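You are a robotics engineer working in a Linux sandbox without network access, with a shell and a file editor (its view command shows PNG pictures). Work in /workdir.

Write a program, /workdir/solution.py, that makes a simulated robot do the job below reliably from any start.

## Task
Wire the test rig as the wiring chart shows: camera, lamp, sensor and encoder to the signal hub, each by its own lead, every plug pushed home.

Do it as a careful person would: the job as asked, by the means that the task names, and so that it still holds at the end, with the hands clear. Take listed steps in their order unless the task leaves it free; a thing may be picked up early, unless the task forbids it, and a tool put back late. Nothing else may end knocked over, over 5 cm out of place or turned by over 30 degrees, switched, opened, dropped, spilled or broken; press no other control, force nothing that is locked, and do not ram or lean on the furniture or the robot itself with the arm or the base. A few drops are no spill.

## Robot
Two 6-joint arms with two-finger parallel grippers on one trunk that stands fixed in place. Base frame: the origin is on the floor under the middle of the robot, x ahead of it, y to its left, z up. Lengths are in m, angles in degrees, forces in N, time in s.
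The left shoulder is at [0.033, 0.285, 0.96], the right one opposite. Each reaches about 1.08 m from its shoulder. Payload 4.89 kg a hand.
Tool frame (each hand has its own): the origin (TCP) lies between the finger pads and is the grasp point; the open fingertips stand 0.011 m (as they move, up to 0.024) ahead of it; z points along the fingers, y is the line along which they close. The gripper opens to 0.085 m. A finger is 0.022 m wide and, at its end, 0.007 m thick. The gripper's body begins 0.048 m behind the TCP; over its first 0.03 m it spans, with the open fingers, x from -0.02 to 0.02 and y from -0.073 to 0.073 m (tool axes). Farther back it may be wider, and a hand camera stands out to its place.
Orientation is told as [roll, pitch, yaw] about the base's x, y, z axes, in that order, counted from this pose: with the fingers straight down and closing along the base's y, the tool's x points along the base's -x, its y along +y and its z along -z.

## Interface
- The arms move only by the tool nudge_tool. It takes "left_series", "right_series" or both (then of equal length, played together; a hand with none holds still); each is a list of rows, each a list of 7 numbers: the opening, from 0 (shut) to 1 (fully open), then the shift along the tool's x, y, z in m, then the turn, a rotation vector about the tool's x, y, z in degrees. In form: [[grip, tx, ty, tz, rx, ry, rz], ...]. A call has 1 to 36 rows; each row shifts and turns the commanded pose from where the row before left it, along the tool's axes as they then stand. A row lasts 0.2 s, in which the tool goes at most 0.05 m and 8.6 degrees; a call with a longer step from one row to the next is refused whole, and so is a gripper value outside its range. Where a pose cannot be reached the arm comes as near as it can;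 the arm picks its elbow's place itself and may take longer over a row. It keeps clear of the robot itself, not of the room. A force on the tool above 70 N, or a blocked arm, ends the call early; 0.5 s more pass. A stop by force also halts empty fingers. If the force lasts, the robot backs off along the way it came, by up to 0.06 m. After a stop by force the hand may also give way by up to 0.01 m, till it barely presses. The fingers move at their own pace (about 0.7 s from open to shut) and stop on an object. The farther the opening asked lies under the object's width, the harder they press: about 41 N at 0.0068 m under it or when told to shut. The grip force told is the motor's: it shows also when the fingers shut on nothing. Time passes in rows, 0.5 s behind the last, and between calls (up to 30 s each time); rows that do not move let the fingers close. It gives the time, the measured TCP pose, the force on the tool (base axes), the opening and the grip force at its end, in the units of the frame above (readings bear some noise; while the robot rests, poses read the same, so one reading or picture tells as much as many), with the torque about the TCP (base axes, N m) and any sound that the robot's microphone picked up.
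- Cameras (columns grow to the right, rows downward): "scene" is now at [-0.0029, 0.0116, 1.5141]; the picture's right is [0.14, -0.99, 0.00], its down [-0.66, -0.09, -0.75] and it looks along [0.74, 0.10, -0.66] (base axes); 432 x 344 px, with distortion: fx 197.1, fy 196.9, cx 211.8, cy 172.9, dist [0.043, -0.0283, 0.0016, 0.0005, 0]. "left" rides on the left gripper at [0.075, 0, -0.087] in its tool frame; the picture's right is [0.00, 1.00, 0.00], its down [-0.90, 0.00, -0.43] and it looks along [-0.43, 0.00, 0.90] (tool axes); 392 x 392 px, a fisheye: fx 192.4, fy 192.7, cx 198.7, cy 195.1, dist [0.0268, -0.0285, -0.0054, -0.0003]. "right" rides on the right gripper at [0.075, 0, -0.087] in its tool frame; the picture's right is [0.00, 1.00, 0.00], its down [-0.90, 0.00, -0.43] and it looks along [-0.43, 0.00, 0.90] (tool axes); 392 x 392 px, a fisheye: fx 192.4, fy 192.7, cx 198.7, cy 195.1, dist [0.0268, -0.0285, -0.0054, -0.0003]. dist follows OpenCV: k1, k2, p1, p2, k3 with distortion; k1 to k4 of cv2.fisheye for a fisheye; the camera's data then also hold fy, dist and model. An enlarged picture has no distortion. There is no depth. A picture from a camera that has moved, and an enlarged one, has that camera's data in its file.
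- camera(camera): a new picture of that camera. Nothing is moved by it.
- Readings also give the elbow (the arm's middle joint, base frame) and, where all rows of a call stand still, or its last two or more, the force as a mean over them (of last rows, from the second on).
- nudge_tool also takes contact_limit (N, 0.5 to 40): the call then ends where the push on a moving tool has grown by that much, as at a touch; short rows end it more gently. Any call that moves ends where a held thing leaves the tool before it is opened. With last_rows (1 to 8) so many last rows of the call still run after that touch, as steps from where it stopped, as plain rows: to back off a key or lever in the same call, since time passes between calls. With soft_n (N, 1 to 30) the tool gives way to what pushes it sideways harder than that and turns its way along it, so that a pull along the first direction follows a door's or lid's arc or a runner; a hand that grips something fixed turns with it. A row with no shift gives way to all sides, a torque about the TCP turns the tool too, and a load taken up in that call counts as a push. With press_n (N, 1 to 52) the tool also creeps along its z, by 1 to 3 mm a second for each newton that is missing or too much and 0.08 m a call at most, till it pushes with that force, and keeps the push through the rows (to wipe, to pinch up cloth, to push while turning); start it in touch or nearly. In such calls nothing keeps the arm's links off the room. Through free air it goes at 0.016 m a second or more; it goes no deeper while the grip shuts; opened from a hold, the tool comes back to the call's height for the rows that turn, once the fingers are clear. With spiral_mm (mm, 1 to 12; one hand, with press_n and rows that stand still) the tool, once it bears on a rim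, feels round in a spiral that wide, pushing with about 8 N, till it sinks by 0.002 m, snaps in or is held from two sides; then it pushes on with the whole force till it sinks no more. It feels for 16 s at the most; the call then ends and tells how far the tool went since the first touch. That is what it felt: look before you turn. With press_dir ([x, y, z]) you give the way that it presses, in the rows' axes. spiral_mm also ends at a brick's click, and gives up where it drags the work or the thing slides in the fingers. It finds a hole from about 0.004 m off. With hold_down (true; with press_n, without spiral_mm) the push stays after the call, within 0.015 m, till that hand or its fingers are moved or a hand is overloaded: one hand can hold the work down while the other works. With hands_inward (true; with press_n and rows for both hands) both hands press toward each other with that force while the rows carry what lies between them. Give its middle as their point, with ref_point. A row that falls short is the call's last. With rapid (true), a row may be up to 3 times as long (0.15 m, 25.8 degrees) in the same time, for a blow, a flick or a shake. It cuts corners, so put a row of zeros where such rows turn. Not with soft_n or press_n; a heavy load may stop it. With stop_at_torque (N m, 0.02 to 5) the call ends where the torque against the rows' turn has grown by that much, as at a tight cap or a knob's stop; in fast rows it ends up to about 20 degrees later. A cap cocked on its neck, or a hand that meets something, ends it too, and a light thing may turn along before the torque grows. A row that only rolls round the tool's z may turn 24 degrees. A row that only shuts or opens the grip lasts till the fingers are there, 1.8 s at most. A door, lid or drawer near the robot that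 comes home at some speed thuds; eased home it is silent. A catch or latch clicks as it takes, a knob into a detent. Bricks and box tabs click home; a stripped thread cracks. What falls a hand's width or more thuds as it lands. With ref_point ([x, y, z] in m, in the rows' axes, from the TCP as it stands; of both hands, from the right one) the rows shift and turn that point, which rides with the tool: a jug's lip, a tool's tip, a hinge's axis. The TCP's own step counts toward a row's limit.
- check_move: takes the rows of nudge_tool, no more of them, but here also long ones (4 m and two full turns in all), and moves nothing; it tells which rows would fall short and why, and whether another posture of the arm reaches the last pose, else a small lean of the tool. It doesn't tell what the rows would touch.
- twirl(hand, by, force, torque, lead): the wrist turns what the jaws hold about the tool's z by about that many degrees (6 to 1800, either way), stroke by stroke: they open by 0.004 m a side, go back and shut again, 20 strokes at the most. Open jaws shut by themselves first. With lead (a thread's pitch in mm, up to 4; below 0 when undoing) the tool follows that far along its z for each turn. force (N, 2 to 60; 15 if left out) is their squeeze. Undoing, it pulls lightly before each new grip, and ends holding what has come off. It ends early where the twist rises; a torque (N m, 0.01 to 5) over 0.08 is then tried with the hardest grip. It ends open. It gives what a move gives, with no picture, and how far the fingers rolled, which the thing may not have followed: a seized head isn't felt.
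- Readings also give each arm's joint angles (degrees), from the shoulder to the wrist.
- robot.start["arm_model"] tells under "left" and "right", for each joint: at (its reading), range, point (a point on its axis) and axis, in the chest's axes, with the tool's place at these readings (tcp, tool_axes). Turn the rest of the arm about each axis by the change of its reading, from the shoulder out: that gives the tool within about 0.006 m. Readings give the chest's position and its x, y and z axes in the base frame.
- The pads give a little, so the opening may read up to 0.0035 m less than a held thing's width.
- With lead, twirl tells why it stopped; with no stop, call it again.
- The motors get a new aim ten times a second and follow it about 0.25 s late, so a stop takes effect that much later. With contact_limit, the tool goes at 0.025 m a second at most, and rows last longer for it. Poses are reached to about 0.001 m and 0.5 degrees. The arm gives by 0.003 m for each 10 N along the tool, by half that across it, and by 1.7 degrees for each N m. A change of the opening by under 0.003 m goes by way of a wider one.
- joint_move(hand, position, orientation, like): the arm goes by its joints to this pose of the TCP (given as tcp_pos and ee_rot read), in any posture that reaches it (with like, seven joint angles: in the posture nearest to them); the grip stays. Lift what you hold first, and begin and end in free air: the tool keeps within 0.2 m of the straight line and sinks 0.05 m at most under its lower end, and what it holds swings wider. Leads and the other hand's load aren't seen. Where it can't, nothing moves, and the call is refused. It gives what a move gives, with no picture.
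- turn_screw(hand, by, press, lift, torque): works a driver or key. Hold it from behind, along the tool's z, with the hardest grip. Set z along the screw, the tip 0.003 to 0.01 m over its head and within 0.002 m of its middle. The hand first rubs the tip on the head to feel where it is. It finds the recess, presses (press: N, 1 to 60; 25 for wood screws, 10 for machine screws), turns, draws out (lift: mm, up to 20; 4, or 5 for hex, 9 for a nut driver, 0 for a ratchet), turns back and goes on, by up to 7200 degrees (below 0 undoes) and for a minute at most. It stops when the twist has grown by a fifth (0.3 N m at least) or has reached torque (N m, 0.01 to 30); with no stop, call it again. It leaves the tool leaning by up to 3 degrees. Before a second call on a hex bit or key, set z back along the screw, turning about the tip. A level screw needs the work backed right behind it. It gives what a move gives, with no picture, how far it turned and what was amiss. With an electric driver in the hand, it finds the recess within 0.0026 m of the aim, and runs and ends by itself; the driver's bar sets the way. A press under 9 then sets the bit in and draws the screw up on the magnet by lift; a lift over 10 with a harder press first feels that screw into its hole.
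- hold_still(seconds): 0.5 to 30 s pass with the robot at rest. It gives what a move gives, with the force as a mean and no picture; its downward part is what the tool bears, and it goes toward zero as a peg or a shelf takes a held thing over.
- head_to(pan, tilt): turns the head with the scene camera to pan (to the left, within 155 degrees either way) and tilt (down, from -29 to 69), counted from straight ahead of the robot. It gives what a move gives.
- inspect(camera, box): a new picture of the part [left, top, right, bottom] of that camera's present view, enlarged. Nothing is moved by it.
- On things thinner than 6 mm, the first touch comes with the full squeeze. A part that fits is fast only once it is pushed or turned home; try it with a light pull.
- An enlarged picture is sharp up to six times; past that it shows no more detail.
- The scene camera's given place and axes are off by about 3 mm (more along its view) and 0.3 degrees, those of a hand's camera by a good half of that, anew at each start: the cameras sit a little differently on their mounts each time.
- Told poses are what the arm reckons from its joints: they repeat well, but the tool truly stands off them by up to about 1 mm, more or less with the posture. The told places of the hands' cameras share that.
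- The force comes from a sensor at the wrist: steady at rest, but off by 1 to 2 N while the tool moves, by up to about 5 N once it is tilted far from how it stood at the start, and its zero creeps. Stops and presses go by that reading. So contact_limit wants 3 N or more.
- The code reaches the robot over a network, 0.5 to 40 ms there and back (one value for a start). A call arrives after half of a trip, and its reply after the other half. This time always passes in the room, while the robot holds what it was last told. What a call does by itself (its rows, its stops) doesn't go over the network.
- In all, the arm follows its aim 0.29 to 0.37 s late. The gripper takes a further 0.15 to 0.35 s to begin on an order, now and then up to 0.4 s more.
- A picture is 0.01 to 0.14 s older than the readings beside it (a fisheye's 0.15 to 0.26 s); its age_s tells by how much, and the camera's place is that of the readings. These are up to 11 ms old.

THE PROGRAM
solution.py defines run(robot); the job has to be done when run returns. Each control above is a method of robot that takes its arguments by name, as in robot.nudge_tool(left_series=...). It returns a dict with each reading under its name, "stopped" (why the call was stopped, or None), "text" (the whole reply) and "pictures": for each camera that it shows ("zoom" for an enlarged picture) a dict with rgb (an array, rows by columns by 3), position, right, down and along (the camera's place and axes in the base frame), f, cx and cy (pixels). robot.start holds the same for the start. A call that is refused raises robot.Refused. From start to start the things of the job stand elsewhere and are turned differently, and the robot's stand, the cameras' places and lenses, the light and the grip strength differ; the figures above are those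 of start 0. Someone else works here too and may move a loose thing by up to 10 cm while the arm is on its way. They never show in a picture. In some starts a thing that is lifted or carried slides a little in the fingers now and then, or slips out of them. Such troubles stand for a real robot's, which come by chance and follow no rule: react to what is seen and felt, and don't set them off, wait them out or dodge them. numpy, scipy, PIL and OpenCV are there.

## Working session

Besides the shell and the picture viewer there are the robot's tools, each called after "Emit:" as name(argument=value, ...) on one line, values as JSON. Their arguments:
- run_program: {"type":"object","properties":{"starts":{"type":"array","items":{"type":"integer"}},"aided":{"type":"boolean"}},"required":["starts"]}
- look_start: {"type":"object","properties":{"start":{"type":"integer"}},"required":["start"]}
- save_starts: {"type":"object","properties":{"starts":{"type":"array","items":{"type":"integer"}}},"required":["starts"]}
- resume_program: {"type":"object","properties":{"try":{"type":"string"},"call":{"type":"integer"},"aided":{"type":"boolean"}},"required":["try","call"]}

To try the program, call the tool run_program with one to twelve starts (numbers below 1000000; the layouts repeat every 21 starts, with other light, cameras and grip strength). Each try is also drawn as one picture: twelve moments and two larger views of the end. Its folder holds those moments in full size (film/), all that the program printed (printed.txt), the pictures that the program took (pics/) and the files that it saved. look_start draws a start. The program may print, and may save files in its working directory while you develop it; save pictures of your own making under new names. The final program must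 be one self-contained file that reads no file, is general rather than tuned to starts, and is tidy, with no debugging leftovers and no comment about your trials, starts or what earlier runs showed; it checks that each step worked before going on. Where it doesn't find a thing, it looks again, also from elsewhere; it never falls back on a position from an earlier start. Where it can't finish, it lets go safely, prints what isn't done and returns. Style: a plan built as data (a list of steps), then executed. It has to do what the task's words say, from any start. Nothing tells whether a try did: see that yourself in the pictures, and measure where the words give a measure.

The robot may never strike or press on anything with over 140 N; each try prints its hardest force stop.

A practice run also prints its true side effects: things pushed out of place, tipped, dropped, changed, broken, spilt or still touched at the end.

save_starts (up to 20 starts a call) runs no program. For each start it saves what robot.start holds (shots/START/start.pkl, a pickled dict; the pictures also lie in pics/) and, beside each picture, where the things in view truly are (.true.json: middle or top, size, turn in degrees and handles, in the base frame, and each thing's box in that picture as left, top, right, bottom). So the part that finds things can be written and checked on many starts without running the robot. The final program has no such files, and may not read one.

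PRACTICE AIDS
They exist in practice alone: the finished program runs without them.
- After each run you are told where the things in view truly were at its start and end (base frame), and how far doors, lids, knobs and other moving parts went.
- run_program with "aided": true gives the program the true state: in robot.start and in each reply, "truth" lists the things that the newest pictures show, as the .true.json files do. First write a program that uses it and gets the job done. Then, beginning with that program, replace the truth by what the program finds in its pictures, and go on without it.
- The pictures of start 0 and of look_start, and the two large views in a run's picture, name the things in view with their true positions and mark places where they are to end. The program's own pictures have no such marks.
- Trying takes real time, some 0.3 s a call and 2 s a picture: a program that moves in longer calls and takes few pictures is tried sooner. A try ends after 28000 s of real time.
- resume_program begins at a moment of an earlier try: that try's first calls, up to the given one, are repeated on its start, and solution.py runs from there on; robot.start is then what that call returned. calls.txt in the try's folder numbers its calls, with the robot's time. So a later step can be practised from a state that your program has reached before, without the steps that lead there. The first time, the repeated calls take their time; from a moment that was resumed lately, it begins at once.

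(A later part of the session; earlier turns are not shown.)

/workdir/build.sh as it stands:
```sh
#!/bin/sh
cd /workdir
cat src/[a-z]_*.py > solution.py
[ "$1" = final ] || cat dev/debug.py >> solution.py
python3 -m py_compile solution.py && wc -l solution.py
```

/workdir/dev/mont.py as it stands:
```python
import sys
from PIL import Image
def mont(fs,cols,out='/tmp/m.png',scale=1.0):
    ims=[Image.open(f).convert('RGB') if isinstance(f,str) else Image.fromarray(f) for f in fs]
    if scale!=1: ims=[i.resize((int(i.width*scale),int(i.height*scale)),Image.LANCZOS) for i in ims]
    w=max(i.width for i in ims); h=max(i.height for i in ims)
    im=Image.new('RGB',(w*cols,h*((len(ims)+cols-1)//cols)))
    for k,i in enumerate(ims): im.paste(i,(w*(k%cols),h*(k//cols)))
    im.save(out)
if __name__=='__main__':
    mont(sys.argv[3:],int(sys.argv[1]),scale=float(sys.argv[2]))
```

```bash
cd /workdir; cat src/d_plug.py src/e_arm.py
```

```text
# ---------------------------------------------------------------- plugs and leads

EDGE_SHADE = 0.0001  # by this much a plug's colour ends short of its true outline
PLUG_TOP = patch((-0.012, 0.012), (-0.005, 0.005), PLUG_HALF[2])
COURSE_STEP = 0.005


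def plug_distance(points):
    """Signed distance from points in a plug's frame to its body and sleeve."""
    body = box_distance(np.abs(points) - (PLUG_HALF - PLUG_EDGE_RADIUS)) - PLUG_EDGE_RADIUS
    x = points[..., 0]
    side = np.hypot(points[..., 1], points[..., 2]) - np.interp(x, [SLEEVE_END, -PLUG_HALF[0]], SLEEVE_RADII)
    return np.minimum(body, np.maximum(side, np.maximum(SLEEVE_END - x, x)))


def passing(view, rays, plug):
    """How far each line of sight passes outside a plug (below 0: through it), and where, in its frame."""
    origin, rays = plug.local(view.pose.at), rays @ plug.axes
    depths = -(rays @ origin)[:, None] + np.arange(-0.029, 0.0205, 0.001)
    points = origin + depths[..., None] * rays[:, None]
    gaps = plug_distance(points)
    return gaps.min(1) + EDGE_SHADE, points[np.arange(len(rays)), gaps.argmin(1)]


def outline(view, colour):
    """Points on the sharp parts of a colour's rim, each moved to where the colour falls off most steeply."""
    mask = (view.labels == LABELS[colour]).astype(np.uint8)
    rims = cv2.findContours(mask, cv2.RETR_LIST, cv2.CHAIN_APPROX_NONE)[0]
    rims = [rim[:, 0] for rim in rims if len(rim) > 12]
    if not rims:
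        return np.zeros((0, 2))
    points = np.concatenate(rims)
    smooth = cv2.GaussianBlur(mask.astype(np.float32), (0, 0), 1.5)
    outward = -np.stack(np.gradient(smooth)[::-1], -1)[points[:, 1], points[:, 0]]
    outward = unit(outward + 1e-9)
    steps = np.arange(-4, 4.1, 0.5)
    probes = (points[:, None] + steps[:, None] * outward[:, None]).astype(np.float32)
    chroma = cv2.remap(view.chroma, probes[..., 0], probes[..., 1], cv2.INTER_LINEAR)
    inside, outside = chroma[:, :6].mean(1), chroma[:, -6:].mean(1)
    fall = np.maximum(-np.diff(chroma), 0)
    fall = np.maximum(fall - 0.5 * fall.max(1, keepdims=True), 0) + 1e-9
    points = points + outward * (fall @ (steps[1:] - 0.25) / fall.sum(1))[:, None]
    sharp = inside - outside > np.maximum(10, 0.3 * inside)
    return points[sharp & (np.minimum(points, view.size - 1 - points).min(1) > 3)]


Fit = namedtuple("Fit", "pose filled covered matched")


def fit_plug(view, colour, guesses, slack, gripped=False):
    """Fits a plug's shape to its outline in a picture, beginning from each of the guesses; the first is favoured.

    slack tells how far the plug may differ from a guess: three shifts and three turns, in its
    own frame. The result tells which share of its top shows the colour, which share shows
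    another lead, and how many m of outline agree with it. The sides of a gripped plug lie
    in the shade of the pads and are left out.
    """
    rim = view.rays(outline(view, colour))
    rim = rim[np.linalg.norm(np.cross(guesses[0].at - view.pose.at, rim), axis=1) < 0.05]
    pixel = distance(guesses[0].at, view.pose.at) / view.focal[0]
    noise = max(0.5 * pixel, 0.00012)

    def varied(guess, change):
        change = change * slack
        return guess.then(Pose(change[:3], turned(*change[3:])))

    def near(plug, width):
        off, where = passing(view, rim, plug)
        usable = where[:, 0] > SLEEVE_END + 0.001
        if gripped:
            usable &= (np.abs(where[:, 1]) < 0.006) | (where[:, 0] < -PLUG_HALF[0])
        return rim[usable & (np.abs(off) < width)]

    def misfit(change, guess, rays, width):
        off = passing(view, rays, varied(guess, change))[0]
        return np.concatenate([off / np.hypot(width, off) * 7.5 / np.sqrt(len(rays)), change])

    fits = []
    for guess in guesses:
        change = np.zeros(6)
        for width in 1.5 * noise + np.array([0.003, 0.001, 0.0]):
            rays = near(varied(guess, change), 3 * width)
            if len(rays) >= 20:
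                change = least_squares(misfit, change, args=(guess, rays[::len(rays) // 110 + 1], width),
                                       max_nfev=12, ftol=1e-3).x
        pose = varied(guess, change)
        shown = view.seen_at(pose.world(PLUG_TOP))
        filled = (shown == LABELS[colour]).mean()
        fits.append(Fit(pose, filled, (shown > 0).mean() - filled, pixel * len(near(pose, 2.5 * noise))))
    return max(fits, key=lambda fit: fit.matched * (fit.filled + fit.covered) * (1.4 if fit is fits[0] else 1.0))


def fit_cable(view, colour, guess):
    """The pose of a lying cable near a guess (x along it), or None."""
    lines = []
    for turn in range(-30, 31, 3):
        pose = guess.then(Pose(np.zeros(3), turned(yaw=turn)))
        shown = view.seen_at(pose.world(patch((-0.012, 0.012), (-0.014, 0.014), 0.0))) == LABELS[colour]
        profile = np.convolve(shown.mean(1), [-0.1, -0.1, 0.0, 0.3, 0.4, 0.3, 0.0, -0.1, -0.1], "same")
        lines += [(value - 0.005 * abs(row - 14), turn, 0.001 * (row - 14)) for row, value in enumerate(profile)]
    value, turn, shift = max(lines)
    return guess.then(Pose(shift * level(turn + 90), turned(yaw=turn))) if value > 0.65 else None


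def plug_stencil(yaw, shear, half):
    """Weights that match a lying plug in a map; shear is how far the map shifts a point per m of height."""
    axes = turned(yaw=yaw)

    def shape(xs, radii, height):
        corners = np.array([[x, side * r, top * r * height] for x, r in zip(xs, radii)
                            for side in (-1, 1) for top in (-1, 1)]) @ axes.T
        flat = 1000 * (corners[:, :2] + corners[:, 2:] * shear) + half
        mask = np.zeros((2 * half + 1,) * 2, np.uint8)
        cv2.fillConvexPoly(mask, cv2.convexHull(np.round(flat * 16).astype(np.int32)), 1, shift=4)
        return mask > 0

    body = shape((-0.0143, 0.0143), (0.0068, 0.0068), 0.9)
    sleeve = shape((SLEEVE_END, -0.015), (0.0035, 0.005), 0.4) & ~body
    cable = shape((-0.04, SLEEVE_END), (0.005, 0.003), 1.0)
    around = shape((-0.021, 0.027), (0.0105, 0.0105), 1.0) & ~(body | sleeve | cable)
    inside = body + 2.0 * sleeve
    return (inside / inside.sum() - 0.8 * around / around.sum()).astype(np.float32)


class Bench:
    """What lies on the bench, from pictures taken at one place.

    For each link, plugged tells the plug's pose for each socket that holds one, and loose
    lists the poses of its other plugs. Maps have columns along x and rows along y.
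    """

    RASTER = patch((-0.36, 0.04), (-0.47, 0.47), CABLE_RADIUS)

    def __init__(self, views, rig, links):
        self.views = views
        self.map = self.seen_at(self.RASTER)
        self.front = rig.front
        self.plugged, self.loose = {}, {}
        for link in links:
            ends = {socket: self.plug_at(link.colour, rig.seat(socket)) for socket in link.sockets}
            self.plugged[link] = {socket: plug for socket, plug in ends.items() if plug}
            self.loose[link] = self.loose_plugs(link.colour, list(self.plugged[link].values()))

    def seen_at(self, points):
        return mosaic(self.views, "labels", points, cv2.INTER_NEAREST)

    def lookup(self, image, points):
        """The values of a map at points."""
        cells = np.round(1000 * (np.asarray(points) - self.RASTER[0, 0])).astype(int)
        return image[np.clip(cells[..., 1], 0, image.shape[0] - 1), np.clip(cells[..., 0], 0, image.shape[1] - 1)]

    def plugs(self, link):
        return [*self.plugged[link].values(), *self.loose[link]]

    def room(self, labels):
        """A map of how far each spot is from the leads with these labels."""
        taken = np.isin(self.map, list(labels)) & (self.RASTER[..., 0] > self.front)
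        return np.minimum(0.001 * cv2.distanceTransform((~taken).astype(np.uint8), cv2.DIST_L2, 5), 1.0)

    def pieces(self, link):
        """Into how many pieces a lead is cut up by what lies over it."""
        areas = cv2.connectedComponentsWithStats((self.map == LABELS[link.colour]).astype(np.uint8))[2][1:, cv2.CC_STAT_AREA]
        return np.sum(areas > 25)

    def is_slipping(self, link):
        """Whether a lead that is not plugged in runs over the bench's edge and has a plug missing."""
        edge = self.seen_at(patch((self.front, self.front + 0.005), (-BENCH_HALF_WIDTH, BENCH_HALF_WIDTH), CABLE_RADIUS))
        return not self.plugged[link] and len(self.loose[link]) < 2 and np.sum(edge == LABELS[link.colour]) > 8

    def view_of(self, point):
        return max(self.views, key=lambda view: view.margin(point))

    def clutter(self, colour, plug):
        """What shows round a lying plug without being part of it: a label and a point in its frame to each square mm."""
        view, points = self.view_of(plug.at), patch((-0.015, 0.015), (-0.022, 0.022), 0.0)
        labels = view.seen_at(plug.world(points))
        points, labels = points[labels > 0], labels[labels > 0]
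        outside = passing(view, unit(plug.world(points) - view.pose.at), plug)[0] > 0.003
        foreign = outside | (labels != LABELS[colour])
        return labels[foreign], points[foreign]

    def plug_at(self, colour, seat):
        """The pose of a plug that sits in a socket, home or not, or None."""
        view = self.view_of(seat.at)
        if (view.seen_at(seat.world(PLUG_TOP - 0.004 * AHEAD)) == LABELS[colour]).mean() < 0.25:
            return None
        fit = fit_plug(view, colour, [seat], [0.005, 0.001, 0.0002, 1, 1, 2])
        x, y, _ = seat.local(fit.pose.at)
        inside = x > -PIN_LENGTH - 0.001 and abs(y) < 0.004 and abs(fit.pose.yaw) < 12
        return fit.pose if inside and fit.filled > 0.4 and fit.filled + fit.covered > 0.7 else None

    def loose_plugs(self, colour, plugged):
        """The poses of a colour's plugs that lie on the bench, the clearest first."""
        raster = self.RASTER + (PLUG_HALF[2] - CABLE_RADIUS) * UP
        shown = self.seen_at(raster) * (raster[..., 0] > self.front - 0.02)
        own = (shown == LABELS[colour]).astype(np.float32)
        evidence = np.pad(own + 0.5 * ((shown > 0) - own), 70)
        eye = self.views[0].pose.at
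        found = []
        for _, column, row in peaks(cv2.GaussianBlur(own, (0, 0), 5), 0.5, 9)[:8] * (len(plugged) < 2):
            column, row = int(round(column)), int(round(row))
            spot = raster[row, column]
            shear = (spot - eye)[:2] / (eye - spot)[2]
            window = evidence[row:row + 141, column:column + 141]
            yaws = range(-180, 180, 8)
            scores = np.array([cv2.matchTemplate(window, plug_stencil(yaw, shear, 48), cv2.TM_CCORR) for yaw in yaws])
            for value, u, v in peaks(scores.max(0), 0.55, 5):
                yaw = yaws[np.argmax(scores[:, round(v), round(u)])]
                found.append((value, Pose(spot + 0.001 * np.array([u - 22, v - 22, 0]), turned(yaw=yaw))))
        taken = [Pose(self.views[0].onto(plug.at, raster[0, 0], UP), plug.axes) for plug in plugged]
        for _, plug in sorted(found, key=lambda item: -item[0]):
            spine = plug.world(np.outer((-0.015, 0.0, 0.01), AHEAD))
            if self.front - 0.005 < plug.at[0] < 0 and all(plug_distance(other.local(spine)).min() > 0.004 for other in taken):
                taken.append(plug)
        return taken[len(plugged):2]

    def course(self, colour):
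        """Points along a lead's cable, and how far along it each lies from its middle.

        The cable is followed both ways from its barest spot, till a plug is met or it is lost.
        """
        own = self.map == LABELS[colour]
        strength = cv2.GaussianBlur(np.where(own, 1.0, 0.4 * (self.map > 0)).astype(np.float32), (0, 0), 1.5)
        thick = cv2.GaussianBlur(own.astype(np.float32), (0, 0), 5) > 0.55
        thin = own & (strength > 0.6) & (self.RASTER[..., 0] > self.front + 0.02)
        thin &= cv2.dilate(thick.astype(np.uint8), np.ones((41, 41))) == 0
        if not thin.any():
            return [], []
        seed = self.RASTER[thin][np.argmax(self.room(set(LABELS.values()) - {LABELS[colour]})[thin])]

        def scores(point, yaws):
            ways = np.array([level(yaw) for yaw in yaws])
            return self.lookup(strength, point + ways[:, None] * np.arange(0.002, 0.015, 0.001)[:, None]).mean(1)

        def followed(yaw):
            points, turns = [seed], np.arange(-40, 41, 4)
            while len(points) < CABLE_LENGTH / COURSE_STEP and not self.lookup(thick, points[-1]):
                ahead = scores(points[-1], yaw + turns) - 0.002 * np.abs(turns)
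                if ahead.max() < 0.2:
                    break
                yaw += turns[np.argmax(ahead)]
                points.append(points[-1] + COURSE_STEP * level(yaw))
            return points

        yaws = np.arange(0, 180, 5)
        yaw = yaws[np.argmax(scores(seed, yaws) + scores(seed, yaws + 180))]
        points = followed(yaw + 180)[:0:-1] + followed(yaw)
        along = COURSE_STEP * (np.arange(len(points)) - (len(points) - 1) / 2)
        unseen = CABLE_LENGTH / 2 - SLEEVE_END - PLUG_HALF[0] - along[-1]
        first_at_plug, last_at_plug = self.lookup(thick, [points[0], points[-1]]).astype(int)
        return points, along + unseen * (last_at_plug - first_at_plug)

# ---------------------------------------------------------------- the robot

FINGERS_DOWN = np.diag([-1.0, 1.0, -1.0])
FULL_OPENING = 0.085
FINGER_LENGTH = 0.0235
FINGER_HALF_WIDTH = 0.011
FINGER_THICKNESS = 0.007
SPARE_REACH = 0.018
MOST_ROWS = 36
ROW_TIME = 0.2


class Stance(namedtuple("Stance", "at yaw tilt roll", defaults=[0.0])):
    """A place of the TCP. The fingers point toward the heading yaw by tilt, and to the left of it by roll."""

    @property
    def pose(self):
        return Pose(self.at, turned(self.roll, -self.tilt, self.yaw) @ FINGERS_DOWN)

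    @property
    def tip_height(self):
        """The height of the lowest corner of the fingertips."""
        return self.at[2] - np.abs(self.pose.axes[2]) @ [FINGER_HALF_WIDTH, FINGER_THICKNESS, FINGER_LENGTH]

    def shifted(self, by):
        return self._replace(at=self.at + by)

    def lifted_to(self, tip_height):
        return self.shifted((tip_height - self.tip_height) * UP)


def gripper_hull(opening):
    """Points on the outside of a gripper that is nearly shut, in its tool frame."""
    depths = [-0.25, -0.10, -0.09, -0.07, -0.02, -0.012, FINGER_LENGTH]
    widths = [0.04, 0.037, 0.02, 0.019, 0.013, 0.011, FINGER_HALF_WIDTH]
    spans = np.array([0.025, 0.025, 0.045, 0.052, 0.03, 0.013, FINGER_THICKNESS]) + opening / 2
    points = []
    for z in np.concatenate([np.arange(FINGER_LENGTH, -0.03, -0.005), np.arange(-0.03, -0.25, -0.02)]):
        x, y = np.interp(z, depths, widths), np.interp(z, depths, spans)
        points += product((-x, 0.0, x), (-y, -opening / 2, opening / 2, y), [z])
    points += product((-0.055, 0.095), (-0.02, 0.02), (-0.08, -0.12))
    return np.array(points)


def block_clearance(points):
    """How far points stay from the blocks that the arms keep out of."""
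    points = np.asarray(points)[:, None]
    return box_distance(np.maximum(KEEP_OUT[:, 0] - points, points - KEEP_OUT[:, 1])).min()


def finger_line(view, tool):
    """How far the line between the open fingers shows beside its told place, along the tool's y."""
    pixel = 0.0002
    points = grid(np.array([FINGER_HALF_WIDTH, -140 * pixel, 0.012]), pixel * LEFT, pixel * UP, 281, 45)
    edges = np.gradient(cv2.GaussianBlur(view.sample(view.grey, tool.world(points)), (0, 0), 1.5).mean(0))
    symmetry = -np.convolve(edges, edges)[280 - 60:280 + 61]
    return (np.argmax(symmetry) - 60) * pixel / 2


class Body:
    """The robot's controls, with its newest readings."""

    def __init__(self, robot):
        self.robot = robot
        self.readings = dict(robot.start)

    def call(self, control, **arguments):
        try:
            reply = getattr(self.robot, control)(**arguments)
        except self.robot.Refused as refusal:
            raise Setback(f"{control} was refused: {refusal}") from refusal
        self.readings.update(reply)
        return reply

    def enlarged(self, camera, box):
        return self.call("inspect", camera=camera, box=box)["pictures"]["zoom"]


class Head:
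    def __init__(self, body):
        self.body = body
        self.wide = View(body.readings["pictures"]["scene"])

    def turn_to(self, point):
        sight = point - self.wide.pose.at
        self.body.call("head_to", pan=heading(sight), tilt=float(np.degrees(np.arcsin(-unit(sight)[2]))))
        self.body.call("hold_still", seconds=0.5)
        self.wide = View(self.body.call("camera", camera="scene")["pictures"]["scene"])

    def pictures(self, frame, points, radius):
        return [self.body.enlarged("scene", self.wide.box_round(frame.world(point), radius)) for point in points]


class Arm:
    """One arm.

    frame is the rig's pose as its own camera sees it, floor the height at which it feels the
    bench, and camera_error how far that camera's told place is off along the tool's y.
    """

    def __init__(self, body, name):
        self.body, self.name, self.side = body, name, HANDS[name]
        self.frame = BASE
        self.floor = 0.0
        self.camera_error = 0.0
        self.opening = FULL_OPENING
        self.wide = View(body.readings["pictures"][name], self.pose)
        model = body.readings["arm_model"][name]
        joints, axes, tcp = np.array(model["point"]), np.array(model["axis"]), np.array(model["tcp"])
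        self.shoulder = joints[0] + body.readings["chest position"]
        self.wrist_step = abs((joints[6] - joints[5]) @ axes[5])
        self.hand_length = abs((tcp - joints[5]) @ axes[6])
        self.wrist_offset = (joints[6] - joints[0]) @ axes[1]
        self.length = sum(np.linalg.norm(np.cross(joints[a] - joints[b], axes[1])) for a, b in ((1, 3), (3, 4)))

    def reading(self, name):
        return self.body.readings[f"{self.name}_{name}"]

    @property
    def pose(self):
        in_base = Pose(np.array(self.reading("tcp_pos")), turned(*self.reading("ee_rot")) @ FINGERS_DOWN)
        return self.frame.inverse().then(in_base)

    @property
    def stance(self):
        pose = self.pose
        roll, pitch, yaw = Rotation.from_matrix(pose.axes @ FINGERS_DOWN).as_euler("xyz", degrees=True)
        return Stance(pose.at, self.unwound(yaw), -pitch, roll)

    def unwound(self, yaw):
        """A heading, counted so that the way to any other stays within the wrist's range."""
        return wrap(yaw + 20 * self.side) - 20 * self.side

    def reach_left(self, stance):
        """By how many m the arm could stretch farther than to a stance; below 0 if it is no place for the arm."""
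        pose, shoulder = stance.pose, self.frame.local(self.shoulder)
        wrist = pose.at - self.hand_length * pose.axes[:, 2] - shoulder
        swing = heading(wrist) - np.degrees(np.arcsin(np.clip(self.wrist_offset / np.hypot(*wrist[:2]), -1, 1)))
        sideways = level(swing + 90)
        forearm_end = wrist - self.wrist_offset * sideways - self.wrist_step * unit(np.cross(pose.axes[:, 2], sideways))
        if abs(self.unwound(stance.yaw) - swing) > 160 or block_clearance([shoulder + forearm_end]) < 0.06:
            return -1.0
        return self.length - np.linalg.norm(forearm_end)

    def reaching(self, tips, yaw):
        """The most upright stance that has the fingertips at a point, or None. It leans outward to gain reach."""
        outward = level(heading(tips - self.frame.local(self.shoulder)) - yaw)
        for lean in range(0, 41, 10):
            stance = Stance(tips, yaw, *(lean * outward[:2]))
            stance = stance.shifted(-FINGER_LENGTH * stance.pose.axes[:, 2])
            if self.reach_left(stance) > SPARE_REACH:
                return stance
        return None

    def aloft(self, point, yaw=0.0):
        """A stance with the TCP at a point, or None. The higher that is, the more the fingers point along the arm."""
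        share = np.clip((point[2] - 0.2) / 0.3, 0, 1)
        outward = heading(point - self.frame.local(self.shoulder))
        stances = [Stance(point, yaw + share * (outward - yaw), 20 + share * more) for more in (45, 60)]
        return next((stance for stance in stances if self.reach_left(stance) > SPARE_REACH), None)

    def nudge(self, rows, **options):
        grip = self.opening / FULL_OPENING
        return self.body.call("nudge_tool", **{f"{self.name}_series": [[grip, *map(float, row)] for row in rows]},
                              **options)

    def course(self, stances, pace):
        """Steps from the measured stance through the given ones, at most pace long: place and angles of each."""
        steps = [np.hstack(self.stance)]
        for stance in stances:
            goal = np.hstack(stance._replace(yaw=self.unwound(stance.yaw)))
            count = max(distance(goal[:3], steps[-1][:3]) / pace, distance(goal[3:], steps[-1][3:]) / 6.5, 1)
            steps += list(np.linspace(steps[-1], goal, int(np.ceil(count)) + 1)[1:])
        return np.array(steps)

    @staticmethod
    def rows_along(course):
        poses = [Stance(step[:3], *step[3:]).pose for step in course]
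        moves = [before.inverse().then(after) for before, after in zip(poses, poses[1:])]
        return [[*move.at, *Rotation.from_matrix(move.axes).as_rotvec(degrees=True)] for move in moves]

    def move(self, *stances, pace=0.045, settle=False, hang=0.0):
        """Goes through free air.

        settle waits at the end, so that a picture shows the hand at rest. With a lead that hangs down
        by hang, each change of speed is spread over one of its swings, so that it keeps still.
        """
        spread = max(1, round(2 * np.pi * np.sqrt(hang / 9.81) / ROW_TIME))
        length = MOST_ROWS - spread - 1
        for way in (stances, stances[-1:]):
            course = self.course(way, pace)
            for first in range(0, len(course) - 1, length):
                part = np.pad(course[first:first + length + 1], ((spread - 1,) * 2, (0, 0)), "edge")
                rows = self.rows_along(sliding_window_view(part, spread, axis=0).mean(-1))
                stopped = self.nudge(rows + [np.zeros(6)] * 2 * settle)["stopped"]
                if stopped:
                    raise Setback(f"the {self.name} arm was {stopped}")
            if distance(self.pose.at, stances[-1].at) < 0.006:
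                return
        if distance(self.pose.at, stances[-1].at) > 0.015:
            raise Setback(f"the {self.name} arm fell short")

    def feel(self, *stances, limit=5.0, pace=0.005):
        """Goes slowly until the push on the tool has grown by the limit; gives the reply."""
        return self.nudge(self.rows_along(self.course(stances, pace))[:MOST_ROWS], contact_limit=limit)

    def grip(self, opening):
        """Opens or shuts the fingers; gives the gap at which they end."""
        self.opening = opening
        self.nudge([np.zeros(6)])
        return self.reading("finger_gap")

    def look(self, point, radius):
        box = self.wide.box_round(self.pose.local(point), radius)
        return View(self.body.enlarged(self.name, box), self.frame, -self.camera_error * self.pose.axes[:, 1])
```

```bash
cd /workdir; cat dev/debug.py dev/steps.sh dev/log.sh dev/maps.sh; ./build.sh
```

```text
# ======== development suffix
import time as _time, traceback as _tb, pickle as _pickle
_log = open('log.txt', 'w')
_J = {}
def L(*a):
    print(*a, file=_log, flush=True)
def _f(x):
    if isinstance(x, Hold): return f"Hold(c={x.cost:.2f} {x.arm.name} {_f(x.spot)} t={x.stance.tilt})"
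    if isinstance(x, Stance): return f"S({np.round(1000*x.at,1).tolist()},{x.yaw:.1f},{x.tilt:.1f}{'' if abs(x.roll)<1 else ',%.0f'%x.roll})"
    if isinstance(x, Pose): return f"P({np.round(1000*x.at,1).tolist()},{np.round(Rotation.from_matrix(x.axes).as_euler('xyz',degrees=True),1).tolist()})"
    if isinstance(x, Arm): return x.name
    if isinstance(x, Link): return x.colour
    if isinstance(x, np.ndarray): return str(np.round(1000*x,1).tolist())
    if isinstance(x, (list, tuple)): return '['+', '.join(_f(i) for i in x)+']'
    if isinstance(x, dict): return '{'+', '.join(f'{k}:{_f(v)}' for k,v in x.items())+'}'
    return str(x)
def execute(plan):
    for action, *arguments in plan:
        L(f"#{_J.get('n',0)} t={_J.get('t',0)}", action.__name__, *map(_f, arguments)) if action.__name__ not in ('park','survey','let_go','withdraw','clear','make_firm','connect','make_room') else None
        action(*arguments)
_call = Body.call
def _logged_call(self, control, **k):
    r = _call(self, control, **k)
    _J['n'] = _J.get('n', 0) + 1; _J['t'] = r.get('clock', _J.get('t'))
    if control == 'inspect': _J['pics'] = _J.get('pics', [])[-2:] + [r['pictures']['zoom']]
    if 'truth' in r: _J['truth'] = r['truth']
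    if control == 'nudge_tool':
        h = 'left' if 'left_series' in k else 'right'
        heard = [l for l in r['text'].split('\n') if l.startswith(('heard', 'the '))]
        arm = [a for a in _J['job'].arms if a.name == h][0]
        heard += [l for l in r['text'].split('\n') if ':' not in l[:28] and l not in heard and l != r['stopped'] and 'joints allow' not in l]
        if heard or r['stopped'] or len(k[h+'_series']) == 1:
            L(f"      #{_J['n']} {h} {_f(arm.stance)} F{r[h+'_contact_force']} gap {r[h+'_finger_gap']}", *heard, (r['stopped'] or '').replace('the force on the tool changed by as much as was asked','LIMIT')[:70])
    return r
Body.call = _logged_call
_fit = fit_plug
def fit_plug(view, colour, guesses, slack, gripped=False):
    r = _fit(view, colour, guesses, slack, gripped)
    if view.size[0] == view.size[1]:
        L(f"      #{_J['n']} fit {_f(r.pose)} d={_f(guesses[0].inverse().then(r.pose))} fill {r.filled:.2f} cov {r.covered:.2f} m {r.matched:.3f}")
        arm = min(_J['job'].arms, key=lambda a: distance(a.pose.at, view.pose.at))
        _pickle.dump(dict(picture=_J['pics'][-1], n=_J['n'], colour=colour, guesses=[tuple(g) for g in guesses], slack=slack, gripped=gripped, fit=tuple(r.pose), frame=tuple(arm.frame), camera=tuple(view.pose), tool=tuple(arm.pose), arm=arm.name, truth=_J.get('truth')), open(f"fit{_J['n']:03d}.pkl", 'wb'))
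    return r
_spot = spot_ring
def spot_ring(view, expected, reach, radius):
    r = _spot(view, expected, reach, radius)
    if radius < 0.01: L('      ring', None if r is None else _f(r - expected))
    return r
_stock = Bench.__init__
def _logged_stock(b, views, rig, links):
    _stock(b, views, rig, links)
    self = _J['job']
    L(f"#{_J['n']} stock front {b.front:.3f}")
    for l in self.links:
        L('      ', l.colour, 'in', {k: round(1000*float(self.rig.seat(k).local(p.at)[0]),1) for k,p in b.plugged[l].items()}, 'loose', [(round(1000*p.at[0]), round(1000*p.at[1]), round(p.yaw)) for p in b.loose[l]])
    if _J.get('truth'):
        T = _J['truth']; T = T['things'] if isinstance(T, dict) else T
        P = [self.arms[0].frame.local(t['centre']) for t in T if 'plug' in t['name']]
        out = {k: round(1000*float(p[0]+0.015),1) for k, s in enumerate(rig.sockets) for p in P if abs(p[1]-s[1]) < 0.006 and abs(p[2]-0.03) < 0.005 and -0.03 < p[0] < -0.0175}
        if out: L('       truly out', out)
    img = np.stack([cv2.remap(np.ascontiguousarray(v.rgb), *[v.project(b.RASTER).astype(np.float32)[..., i] for i in (0, 1)], cv2.INTER_LINEAR) for v in views])
    best = np.argmax([v.margin(b.RASTER) for v in views], 0)
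    img = np.take_along_axis(img, best[None, ..., None], 0)[0].copy()
    px = lambda p: tuple(int(c) for c in ((p - b.RASTER[0, 0]) * 1000)[:2])
    for l in self.links:
        for p in b.loose[l]: cv2.arrowedLine(img, px(p.at), px(p.at + 0.035 * p.ahead), (255, 255, 255), 1)
    cv2.imwrite(f"map{_J['n']:03d}.png", np.ascontiguousarray(img.transpose(1, 0, 2)[::-1, ::-1, ::-1])[:330])
    _pickle.dump(dict(pictures=_J['pics'], frame=tuple(self.rig.frame), sockets=self.rig.sockets, arms={a.name: (tuple(a.frame), a.floor, a.camera_error) for a in self.arms}, front=rig.front, failed={l.colour: list(v) for l, v in self.failed.items()}, landed={l.colour: list(v) for l, v in self.landed.items()}), open(f"stock{_J['n']:03d}.pkl", 'wb'))
Bench.__init__ = _logged_stock
_plans = Job.plans
def _logged_plans(self, link):
    for o in _plans(self, link):
        L(f"      option {o[0]:.2f} {o[1].arm.name}", [x[0].__name__ for x in o[2]][-1]); yield o
Job.plans = _logged_plans
_init = Job.__init__
def _logged_init(self, robot):
    _J['job'] = self; _pickle.dump({k: v for k, v in robot.start.items()}, open('start.pkl', 'wb')); _init(self, robot)
Job.__init__ = _logged_init
_run = run
def run(robot):
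    import builtins
    global print
    def print(*a, **k):
        builtins.print(*a, **k)
        if 'file' not in k: L('>>>', *a)
    try:
        _run(robot)
    except Exception:
        L(_tb.format_exc()); raise
    j = _J['job']
    L('frames', _f(j.rig.frame), [(_f(a.frame), round(1000*a.floor, 1), round(1000*a.camera_error, 1)) for a in j.arms], 'end', _J['t'], _J['n'])
_hooked = Job.has_lead_on_fingers
def _logged_hooked(arm):
    r = _hooked(arm)
    if r: L(f"      #{_J['n']} HOOKED {arm.name}")
    return r
Job.has_lead_on_fingers = staticmethod(_logged_hooked)
#!/usr/bin/env python3
"""usage: steps.sh RUN [from] [to] : one line per plan"""
import sys,re
lo=int(sys.argv[2]) if len(sys.argv)>2 else 0; hi=int(sys.argv[3]) if len(sys.argv)>3 else 9999
n=0; out=''
for l in open(f'/workdir/runs/{sys.argv[1]}/log.txt'):
    m=re.search(r'#(\d+)',l)
    if m: n=int(m.group(1))
    if not lo<=n<=hi: continue
    l=re.sub(r'\.\d(?=[],])','',l)
    if m:=re.search(r'grip_(plug|cable) (\w+) Hold\(c=(\S+) (\w)\w+ P\(\[(-?\d+), (-?\d+), (-?\d+)\],\[\S+ \S+ (-?\d+)\]\) t=(\d+)',l):
        out+=f"\n#{n} {m[2]} {m[1]} {m[4]} ({m[5]},{m[6]}|{m[8]}) c{m[3]}"+(f" t{m[9]}" if m[9] not in('20',) and m[1]=='plug' else '')
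    elif m:=re.search(r' append \[(-?\d+), (-?\d+)',l): out+=f" land({m[1]},{m[2]})"
    elif m:=re.search(r'(plug_in|seat_plug) .*(\d)$',l): out+=f" {m[1][:4]}>{m[2]}"
    elif 'pull_plug' in l: out+=' PULL'
    elif '>>>' in l: out+=' !'+l.split('>>> ')[1].strip().replace('setback: the ','')
    elif 'HOOK' in l: out+=' HOOKED'
    elif 'survey_by' in l: out+=' HANDLOOK'
    elif 'truly out' in l: out+=' out'+l.split('out')[1].strip()
    elif m:=re.search(r'heard:.*?((pop|thud).*?)( stopped|$)',l): out+=f" [{m[1].strip()}]"
    elif 'Traceback' in l or 'Error' in l: out+=' '+l.strip()
print(sys.argv[1]+out)
#!/bin/sh
# usage: log.sh RUN from_call to_call : compact log
sed -E "s/(left|right) joints allow a turn about the tool's z of: \[[^]]*\]//; s/; the commanded pose.*//; s/\(left hand\)|\(right hand\)//; s/\.0([],)])/\1/g; s/P\(\[([^]]*)\],\[0, 0, ([^]]*)\]\)/P(\1|\2)/g" runs/$1/log.txt | awk -v a=${2:-0} -v b=${3:-9999} '{ if (match($0,/#[0-9]+/)) n=substr($0,RSTART+1,RLENGTH-1)+0; if (n>=a && n<=b) print }' | grep -vE "^ +#[0-9]+ (left|right) S.*gap [0-9.]+ *$" | grep -vE "in \{[0-9]: -?[0-9.]+, [0-9]: -?[0-9.]+\} loose \[\]" | cut -c1-200
#!/bin/sh
python3 /workdir/dev/mont.py ${2:-3} ${3:-0.55} /workdir/runs/$1/map*.png
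ls /workdir/runs/$1/map*.png | sed 's/.*map//;s/.png//' | tr '\n' ' '
1730 solution.py
```

Emit:
run_program(starts=[544,527,534])

```text
start 544: the program ran to its end; ended at 823 s after 401 calls; force stops 0; side effects: none; picture: runs/028_start544/film.png
truly, at the start (base frame, m): blue lead middle [0.76, -0.357, 0.743]; blue plug middle [0.754, -0.229, 0.747], turned -167.0 degrees; blue plug middle [0.707, -0.24, 0.747], turned -167.0 degrees; yellow lead middle [0.772, -0.202, 0.744]; yellow plug middle [0.835, -0.094, 0.747], turned 156.0 degrees; yellow plug middle [0.791, -0.074, 0.747], turned 156.0 degrees; green lead middle [0.778, 0.191, 0.743]; green plug middle [0.782, 0.062, 0.747], turned 12.0 degrees; green plug middle [0.828, 0.072, 0.747], turned 12.0 degrees; red lead middle [0.757, 0.056, 0.744]; red plug middle [0.682, -0.047, 0.747], turned -26.0 degrees; red plug middle [0.725, -0.067, 0.747], turned -26.0 degrees
truly, at the end (base frame, m): blue lead middle [0.74, 0.136, 0.752]; blue plug middle [0.859, 0.04, 0.77], turned 90.0 degrees; blue plug middle [0.859, 0.225, 0.77], turned 90.0 degrees; yellow lead middle [0.741, 0.033, 0.753]; yellow plug middle [0.859, 0.135, 0.77], turned 90.0 degrees; green lead middle [0.74, -0.106, 0.753]; green plug middle [0.859, -0.205, 0.77], turned 90.0 degrees; green plug middle [0.859, -0.011, 0.77], turned 91.0 degrees; red lead middle [0.74, -0.202, 0.753]; red plug middle [0.859, -0.295, 0.77], turned 90.0 degrees; red plug middle [0.859, -0.11, 0.77], turned 90.0 degrees; wash bowl middle [0.75, 0.57, 0.938], turned 180.0 degrees
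setback: the red plug has slipped
all leads are connected as the chart shows

start 527: the program ran to its end; ended at 749 s after 395 calls; force stops 0; side effects: none; picture: runs/028_start527/film.png
truly, at the start (base frame, m): blue lead middle [0.71, -0.076, 0.743]; blue plug middle [0.769, 0.038, 0.747], turned 163.0 degrees; blue plug middle [0.723, 0.052, 0.747], turned 163.0 degrees; yellow lead middle [0.823, -0.186, 0.743]; yellow plug middle [0.829, -0.056, 0.747], turned -167.0 degrees; yellow plug middle [0.782, -0.066, 0.747], turned -167.0 degrees; green lead middle [0.765, 0.306, 0.745]; green plug middle [0.777, 0.175, 0.747], turned 17.0 degrees; green plug middle [0.826, 0.196, 0.747], turned 13.0 degrees; red lead middle [0.744, 0.354, 0.744]; red plug middle [0.683, 0.239, 0.747], turned -15.0 degrees; red plug middle [0.731, 0.227, 0.747], turned -18.0 degrees; wash bowl middle [0.75, 0.67, 0.938], turned 180.0 degrees
truly, at the end (base frame, m): blue lead middle [0.743, 0.213, 0.758]; blue plug middle [0.859, 0.139, 0.77], turned 91.0 degrees; blue plug middle [0.859, 0.324, 0.77], turned 91.0 degrees; yellow lead middle [0.741, 0.142, 0.753]; yellow plug middle [0.859, 0.04, 0.77], turned 90.0 degrees; yellow plug middle [0.859, 0.235, 0.77], turned 90.0 degrees; green lead middle [0.744, 0.005, 0.75]; green plug middle [0.859, -0.105, 0.77], turned 90.0 degrees; green plug middle [0.859, 0.09, 0.77], turned 90.0 degrees; red lead middle [0.741, -0.093, 0.76]; red plug middle [0.859, -0.195, 0.77], turned -12.0 degrees; red plug middle [0.859, -0.01, 0.769], turned 90.0 degrees; wash bowl middle [0.75, 0.67, 0.938], turned 180.0 degrees
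all leads are connected as the chart shows

start 534: the program ran to its end; ended at 481 s after 277 calls; force stops 0; side effects: red lead a on the floor; red lead b on the floor; picture: runs/028_start534/film.png
truly, at the start (base frame, m): blue lead middle [0.676, -0.124, 0.743]; blue plug middle [0.673, 0.005, 0.747], turned -167.0 degrees; blue plug middle [0.625, -0.005, 0.747], turned -167.0 degrees; yellow lead middle [0.738, -0.237, 0.744]; yellow plug middle [0.771, -0.111, 0.747], turned 176.0 degrees; yellow plug middle [0.714, -0.11, 0.75], turned 176.0 degrees; green lead middle [0.765, 0.208, 0.744]; green plug middle [0.736, 0.087, 0.747], turned -11.0 degrees; green plug middle [0.783, 0.078, 0.747], turned -11.0 degrees; red lead middle [0.744, 0.291, 0.743]; red plug middle [0.666, 0.188, 0.747], turned -27.0 degrees; red plug middle [0.709, 0.167, 0.747], turned -27.0 degrees; wash bowl middle [0.7, 0.62, 0.938], turned 180.0 degrees
truly, at the end (base frame, m): blue lead middle [0.689, 0.182, 0.754]; blue plug middle [0.809, 0.09, 0.77], turned 90.0 degrees; blue plug middle [0.809, 0.274, 0.77], turned 91.0 degrees; yellow lead middle [0.69, 0.086, 0.754]; yellow plug middle [0.809, -0.01, 0.77], turned 90.0 degrees; yellow plug middle [0.809, 0.184, 0.77], turned 91.0 degrees; green lead middle [0.691, -0.057, 0.754]; green plug middle [0.809, -0.155, 0.77], turned 90.0 degrees; green plug middle [0.809, 0.04, 0.771], turned 90.0 degrees; red lead middle [0.632, 0.075, 0.004]; red plug middle [0.596, 0.211, 0.007], turned -157.0 degrees; red plug middle [0.509, 0.126, 0.007], turned -120.0 degrees; wash bowl middle [0.7, 0.62, 0.938], turned 180.0 degrees
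not done: the red lead
```

```bash
cd /workdir; for r in 544 527 534; do dev/steps.sh 028_start$r; done; dev/maps.sh 028_start534 3 0.55
```

```text
028_start544
#28 green plug l (-92,96|-76) c0.70
#47 red plug l (-146,-35|-116) c0.00
#66 red plug l (-199,340|92) c0.95 land(-160,-237) plug>5 HOOKED
#92 blue plug r (-121,-191|100) c0.00 land(-157,262) plug>2
#113 blue plug l (-147,227|36) c0.70 plug>0
#131 yellow plug r (-120,-261|-12) c0.00 land(-110,166) plug>4
#151 yellow plug l (-108,156|20) c0.70 plug>1
#169 green plug l (-131,374|92) c0.00 land(-123,-177) plug>3
#190 green plug r (-122,-152|-20) c0.00 plug>6
#208 red plug r (-15,-74|0) c0.00 PULL [pop] land(-105,-304) plug>5 !red plug has slipped
#230 red plug r (-90,-56|4) c0.00 land(-111,-81) plug>7
#260 red cable r (-231,-269|-89) c0.16 land(-85,-90)
#278 red plug r (-124,-101|60) c0.00 land(-105,-304) plug>5
#299 red plug r (-112,-284|-36) c0.00 plug>7
#317 blue plug l (-15,75|0) c0.00 seat>2
#331 blue plug l (-14,260|0) c0.00 seat>0
#345 yellow plug l (-15,-24|0) c0.00 seat>4
#359 yellow plug l (-15,170|0) c0.00 seat>1
#373 green plug l (-15,25|0) c0.00 seat>3
#387 green plug r (-15,-170|0) c0.00 seat>6 !all leads are connected as the chart shows
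028_start527
#28 green plug l (-47,130|-76) c0.00
#47 blue plug l (-150,-10|76) c0.00 land(-111,81) plug>0
#68 red cable l (-233,326|-129) c0.83 land(-97,-45)
#86 blue plug l (-15,258|0) c0.00 PULL [pop] land(-150,313) plug>2
#107 blue plug l (-15,75|0) c0.00 PULL [pop] land(-100,-7) plug>0
#128 blue plug l (-88,2|-36) c0.00 plug>2
#146 yellow plug l (-83,-154|100) c0.62 t0 land(-113,17) plug>1
#167 blue plug l (-16,259|0) c0.00 seat>0
#181 yellow plug l (-110,31|-20) c0.00 plug>4
#199 green plug l (-135,255|116) c0.23 land(-107,46) plug>6
#220 blue plug l (-15,259|0) c0.00 seat>0
#234 green plug r (-14,-170|0) c0.08 PULL [pop] land(-110,-166) plug>3
#255 green plug r (-137,-140|28) c0.00 plug>6
#273 red plug l (-130,283|36) c0.00 land(-110,-266) plug>5
#293 green plug l (-15,25|0) c0.00 seat>3
#307 red plug r (-138,-223|-36) c0.00 plug>7
#325 blue plug l (-15,75|0) c0.00 seat>2
#339 blue plug l (-15,259|0) c0.00 seat>0
#353 yellow plug l (-14,-24|0) c0.00 seat>4
#367 yellow plug l (-15,169|0) c0.00 seat>1
#381 green plug r (-15,-170|0) c0.00 seat>6 !all leads are connected as the chart shows
028_start534
#28 green plug l (-88,70|-100) c0.00 [thud, thud]
#47 blue plug l (-198,-18|100) c0.00 land(-110,68) plug>0
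#68 blue plug l (-139,61|-44) c0.00 plug>2
#86 yellow plug r (-53,-123|84) c0.00 land(-123,177) plug>4
#107 yellow plug l (-133,159|36) c0.00 plug>1
#125 green cable l (-229,-140|-32) c0.90 land(-133,-315)
#143 green plug r (-81,-242|-100) c0.00 land(-110,-166) plug>3
#164 green plug r (-120,-150|-28) c0.00 plug>6 HANDLOOK HANDLOOK
#195 blue plug l (-14,75|0) c0.00 seat>2
#209 blue plug l (-14,260|0) c0.00 seat>0
#223 yellow plug l (-14,-24|0) c0.00 seat>4
#237 yellow plug l (-14,170|0) c0.00 seat>1 HANDLOOK HANDLOOK HANDLOOK HANDLOOK !not done: the red lead
012 047 068 086 107 125 143 164 182 186 191 195 209 223 237 251 255 260 264 268 273 277 
```

View /tmp/m.png

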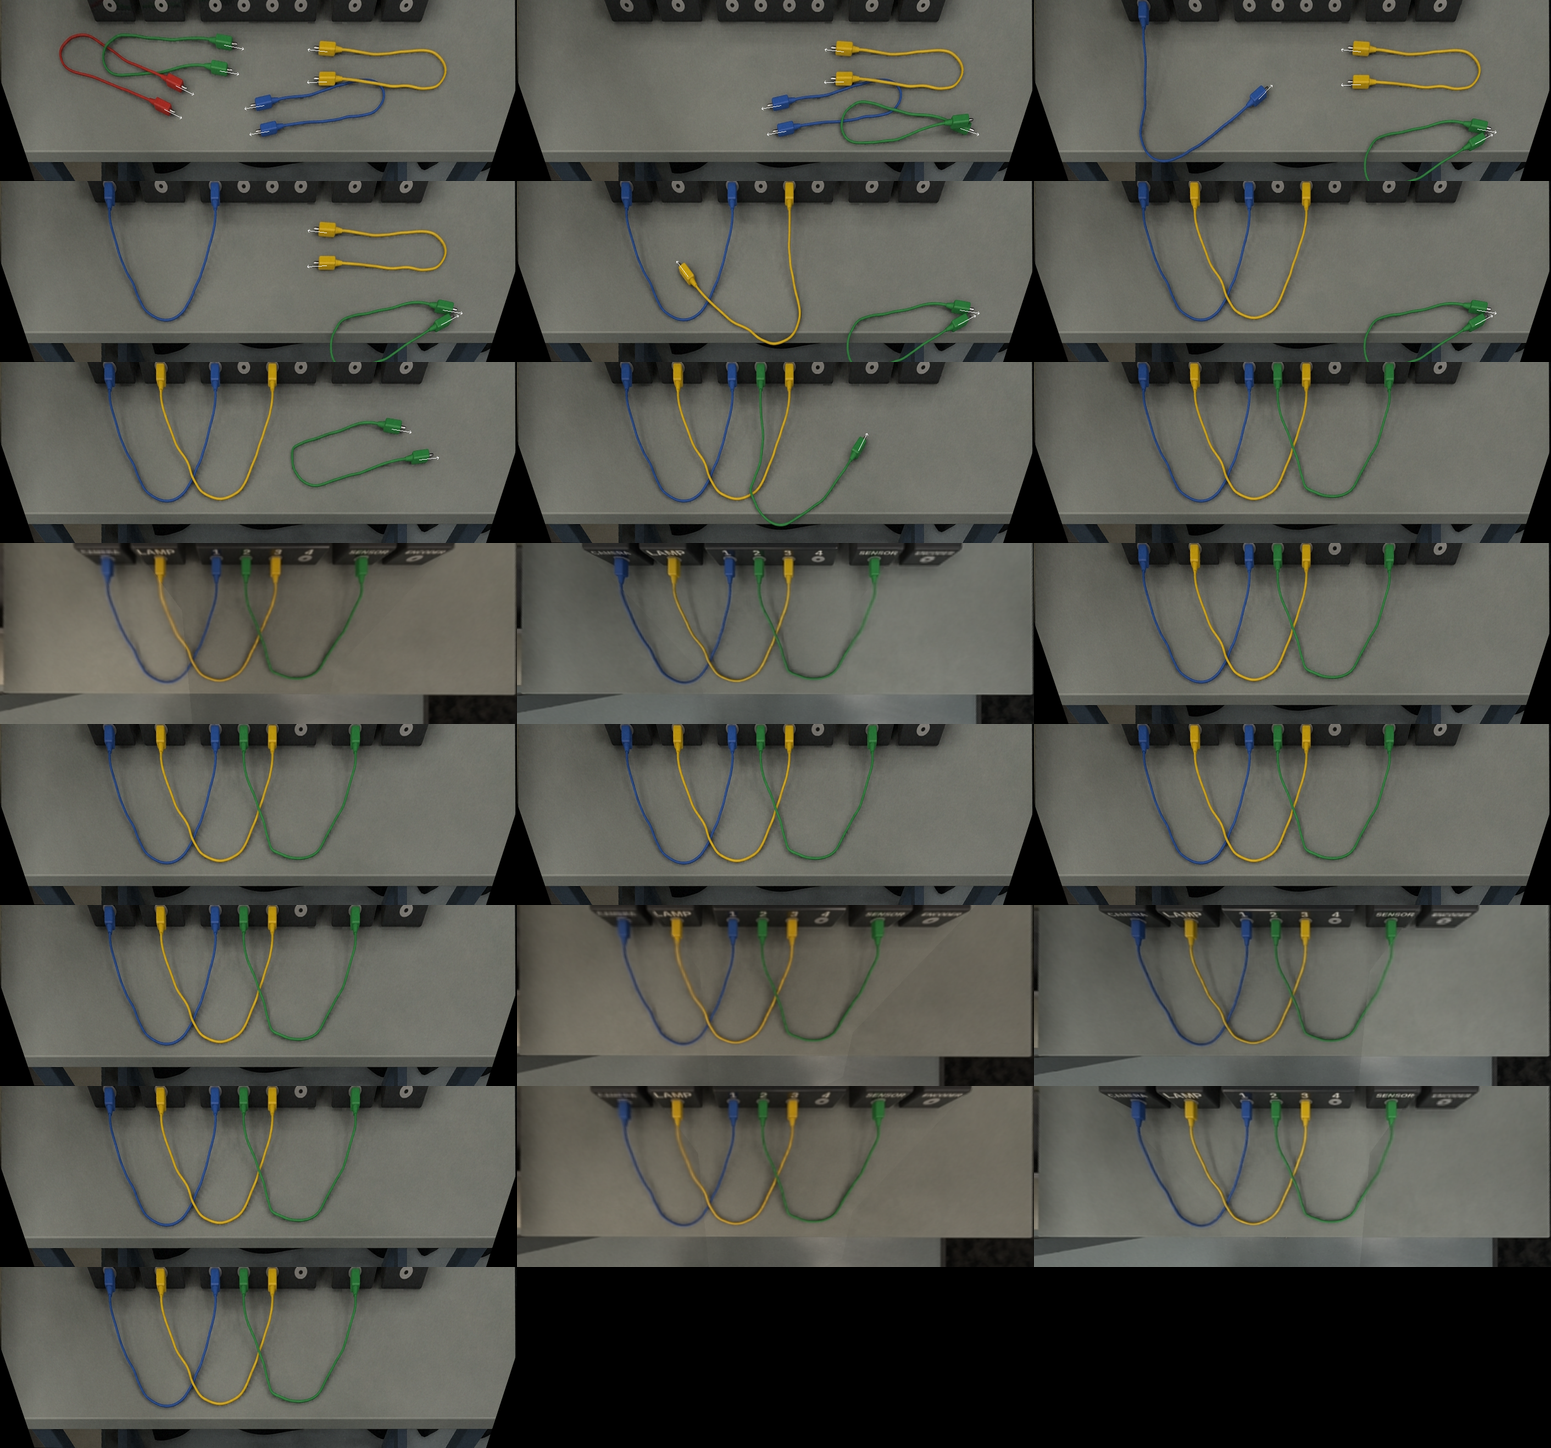

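```bash
cd /workdir; dev/log.sh 028_start534 28 47; ls runs/028_start534/film runs/028_start534/pics | head -40; sed -n 28,48p runs/028_start534/calls.txt | cut -c1-120; python3 dev/mont.py 3 0.55 $(ls runs/028_start544/map*.png | head -15) $(ls runs/028_start527/map*.png | head -15)
```

```text
#28 t=35.8 grip_plug green Hold(c=0.00 left P(-88.8, 70.7, 7.5|-100) t=20)
      #30 fit P([-89.5, 71.2, 7.3],[-0.2, -0.8, -100.7]) d=P([-0.4, -0.8, -0.2],[-0.2, -0.8, -0.7]) fill 1.00 cov 0.00 m 0.085
#33 t=45.9 lift_plug left green [S([-87.2, 79.8, 77.3],-100,20), S([-100, 79.8, 150],0,20), S([-100, 79.8, 300],-8.9,35), S([-100, 79.8, 544],-26.6,65)] 0.494
      #35 left S([-102.7, 79.2, 543.8],-26.7,65.1) F[-0.7, 1.5, -2.7] gap 0.0152 heard: thud, thud 
#35 t=56.4 lift_plug left green [S([-141, -393.9, 544],-52.4,80)] 0.494
#36 t=62.0 lay_plug left [S([-141, -393.9, 494],-53.1,64.1), S([-141, -243.9, 400],-61,50), S([-141, -143.9, 250],-82,27.5), S([-171, -234.4, 190],-90,20)] 0.494 P(-201, -324.9, 7.5|-90)
      #39 left S([-199.9, -315.6, 44.8],-90.4,19.1) F[0.6, 0.1, 1.7] gap 0.0147 stopped in row 5 : LIMIT
      #42 left S([-200.4, -315.3, 162.7],-90.2,3.4) F[-0.6, -0.2, -0.1] gap 0.0248 left hand out of reach, approached as far as the arm can: row 6 (row 6: joint 3 at its end (1 is at the shoulder); sh
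#47 stock front -0.236
       blue in {} loose [(-199, -18, 100), (-151, -9, 100)]
       yellow in {} loose [(-53, -124, 84), (-108, -124, 92)]
       green in {} loose [(-194, -336, -108)]
       red in {} loose []
      option 0.01 left plug_in
#47 t=83.5 grip_plug blue Hold(c=0.00 left P(-198.8, -18.5, 7.5|100) t=20)
runs/028_start534/film:
00_0s.png
01_16s.png
02_43s.png
03_69s.png
04_95s.png
05_126s.png
06_157s.png
07_204s.png
08_260s.png
09_313s.png
10_393s.png
11_481s.png

runs/028_start534/pics:
000_left.json
000_left.png
000_right.json
000_right.png
000_scene.json
000_scene.png
006_scene.json
006_scene.png
007_zoom.json
007_zoom.png
008_zoom.json
008_zoom.png
009_zoom.json
009_zoom.png
010_zoom.json
010_zoom.png
011_zoom.json
011_zoom.png
012_zoom.json
012_zoom.png
013_zoom.json
013_zoom.png
016_zoom.json
016_zoom.png
018_zoom.json
28 35.8 s nudge_tool
29 40.7 s nudge_tool
30 40.7 s inspect
31 43.4 s nudge_tool
32 44.7 s nudge_tool
33 45.9 s nudge_tool
34 53.3 s nudge_tool
35 56.4 s nudge_tool
36 62.0 s nudge_tool
37 69.4 s nudge_tool
38 73.2 s nudge_tool
39 74.8 s nudge_tool
40 76.0 s nudge_tool
41 77.0 s nudge_tool
42 78.8 s nudge_tool
43 78.9 s inspect
44 83.5 s nudge_tool
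45 83.5 s inspect
46 83.5 s inspect
47 83.5 s inspect
48 89.6 s nudge_tool
```

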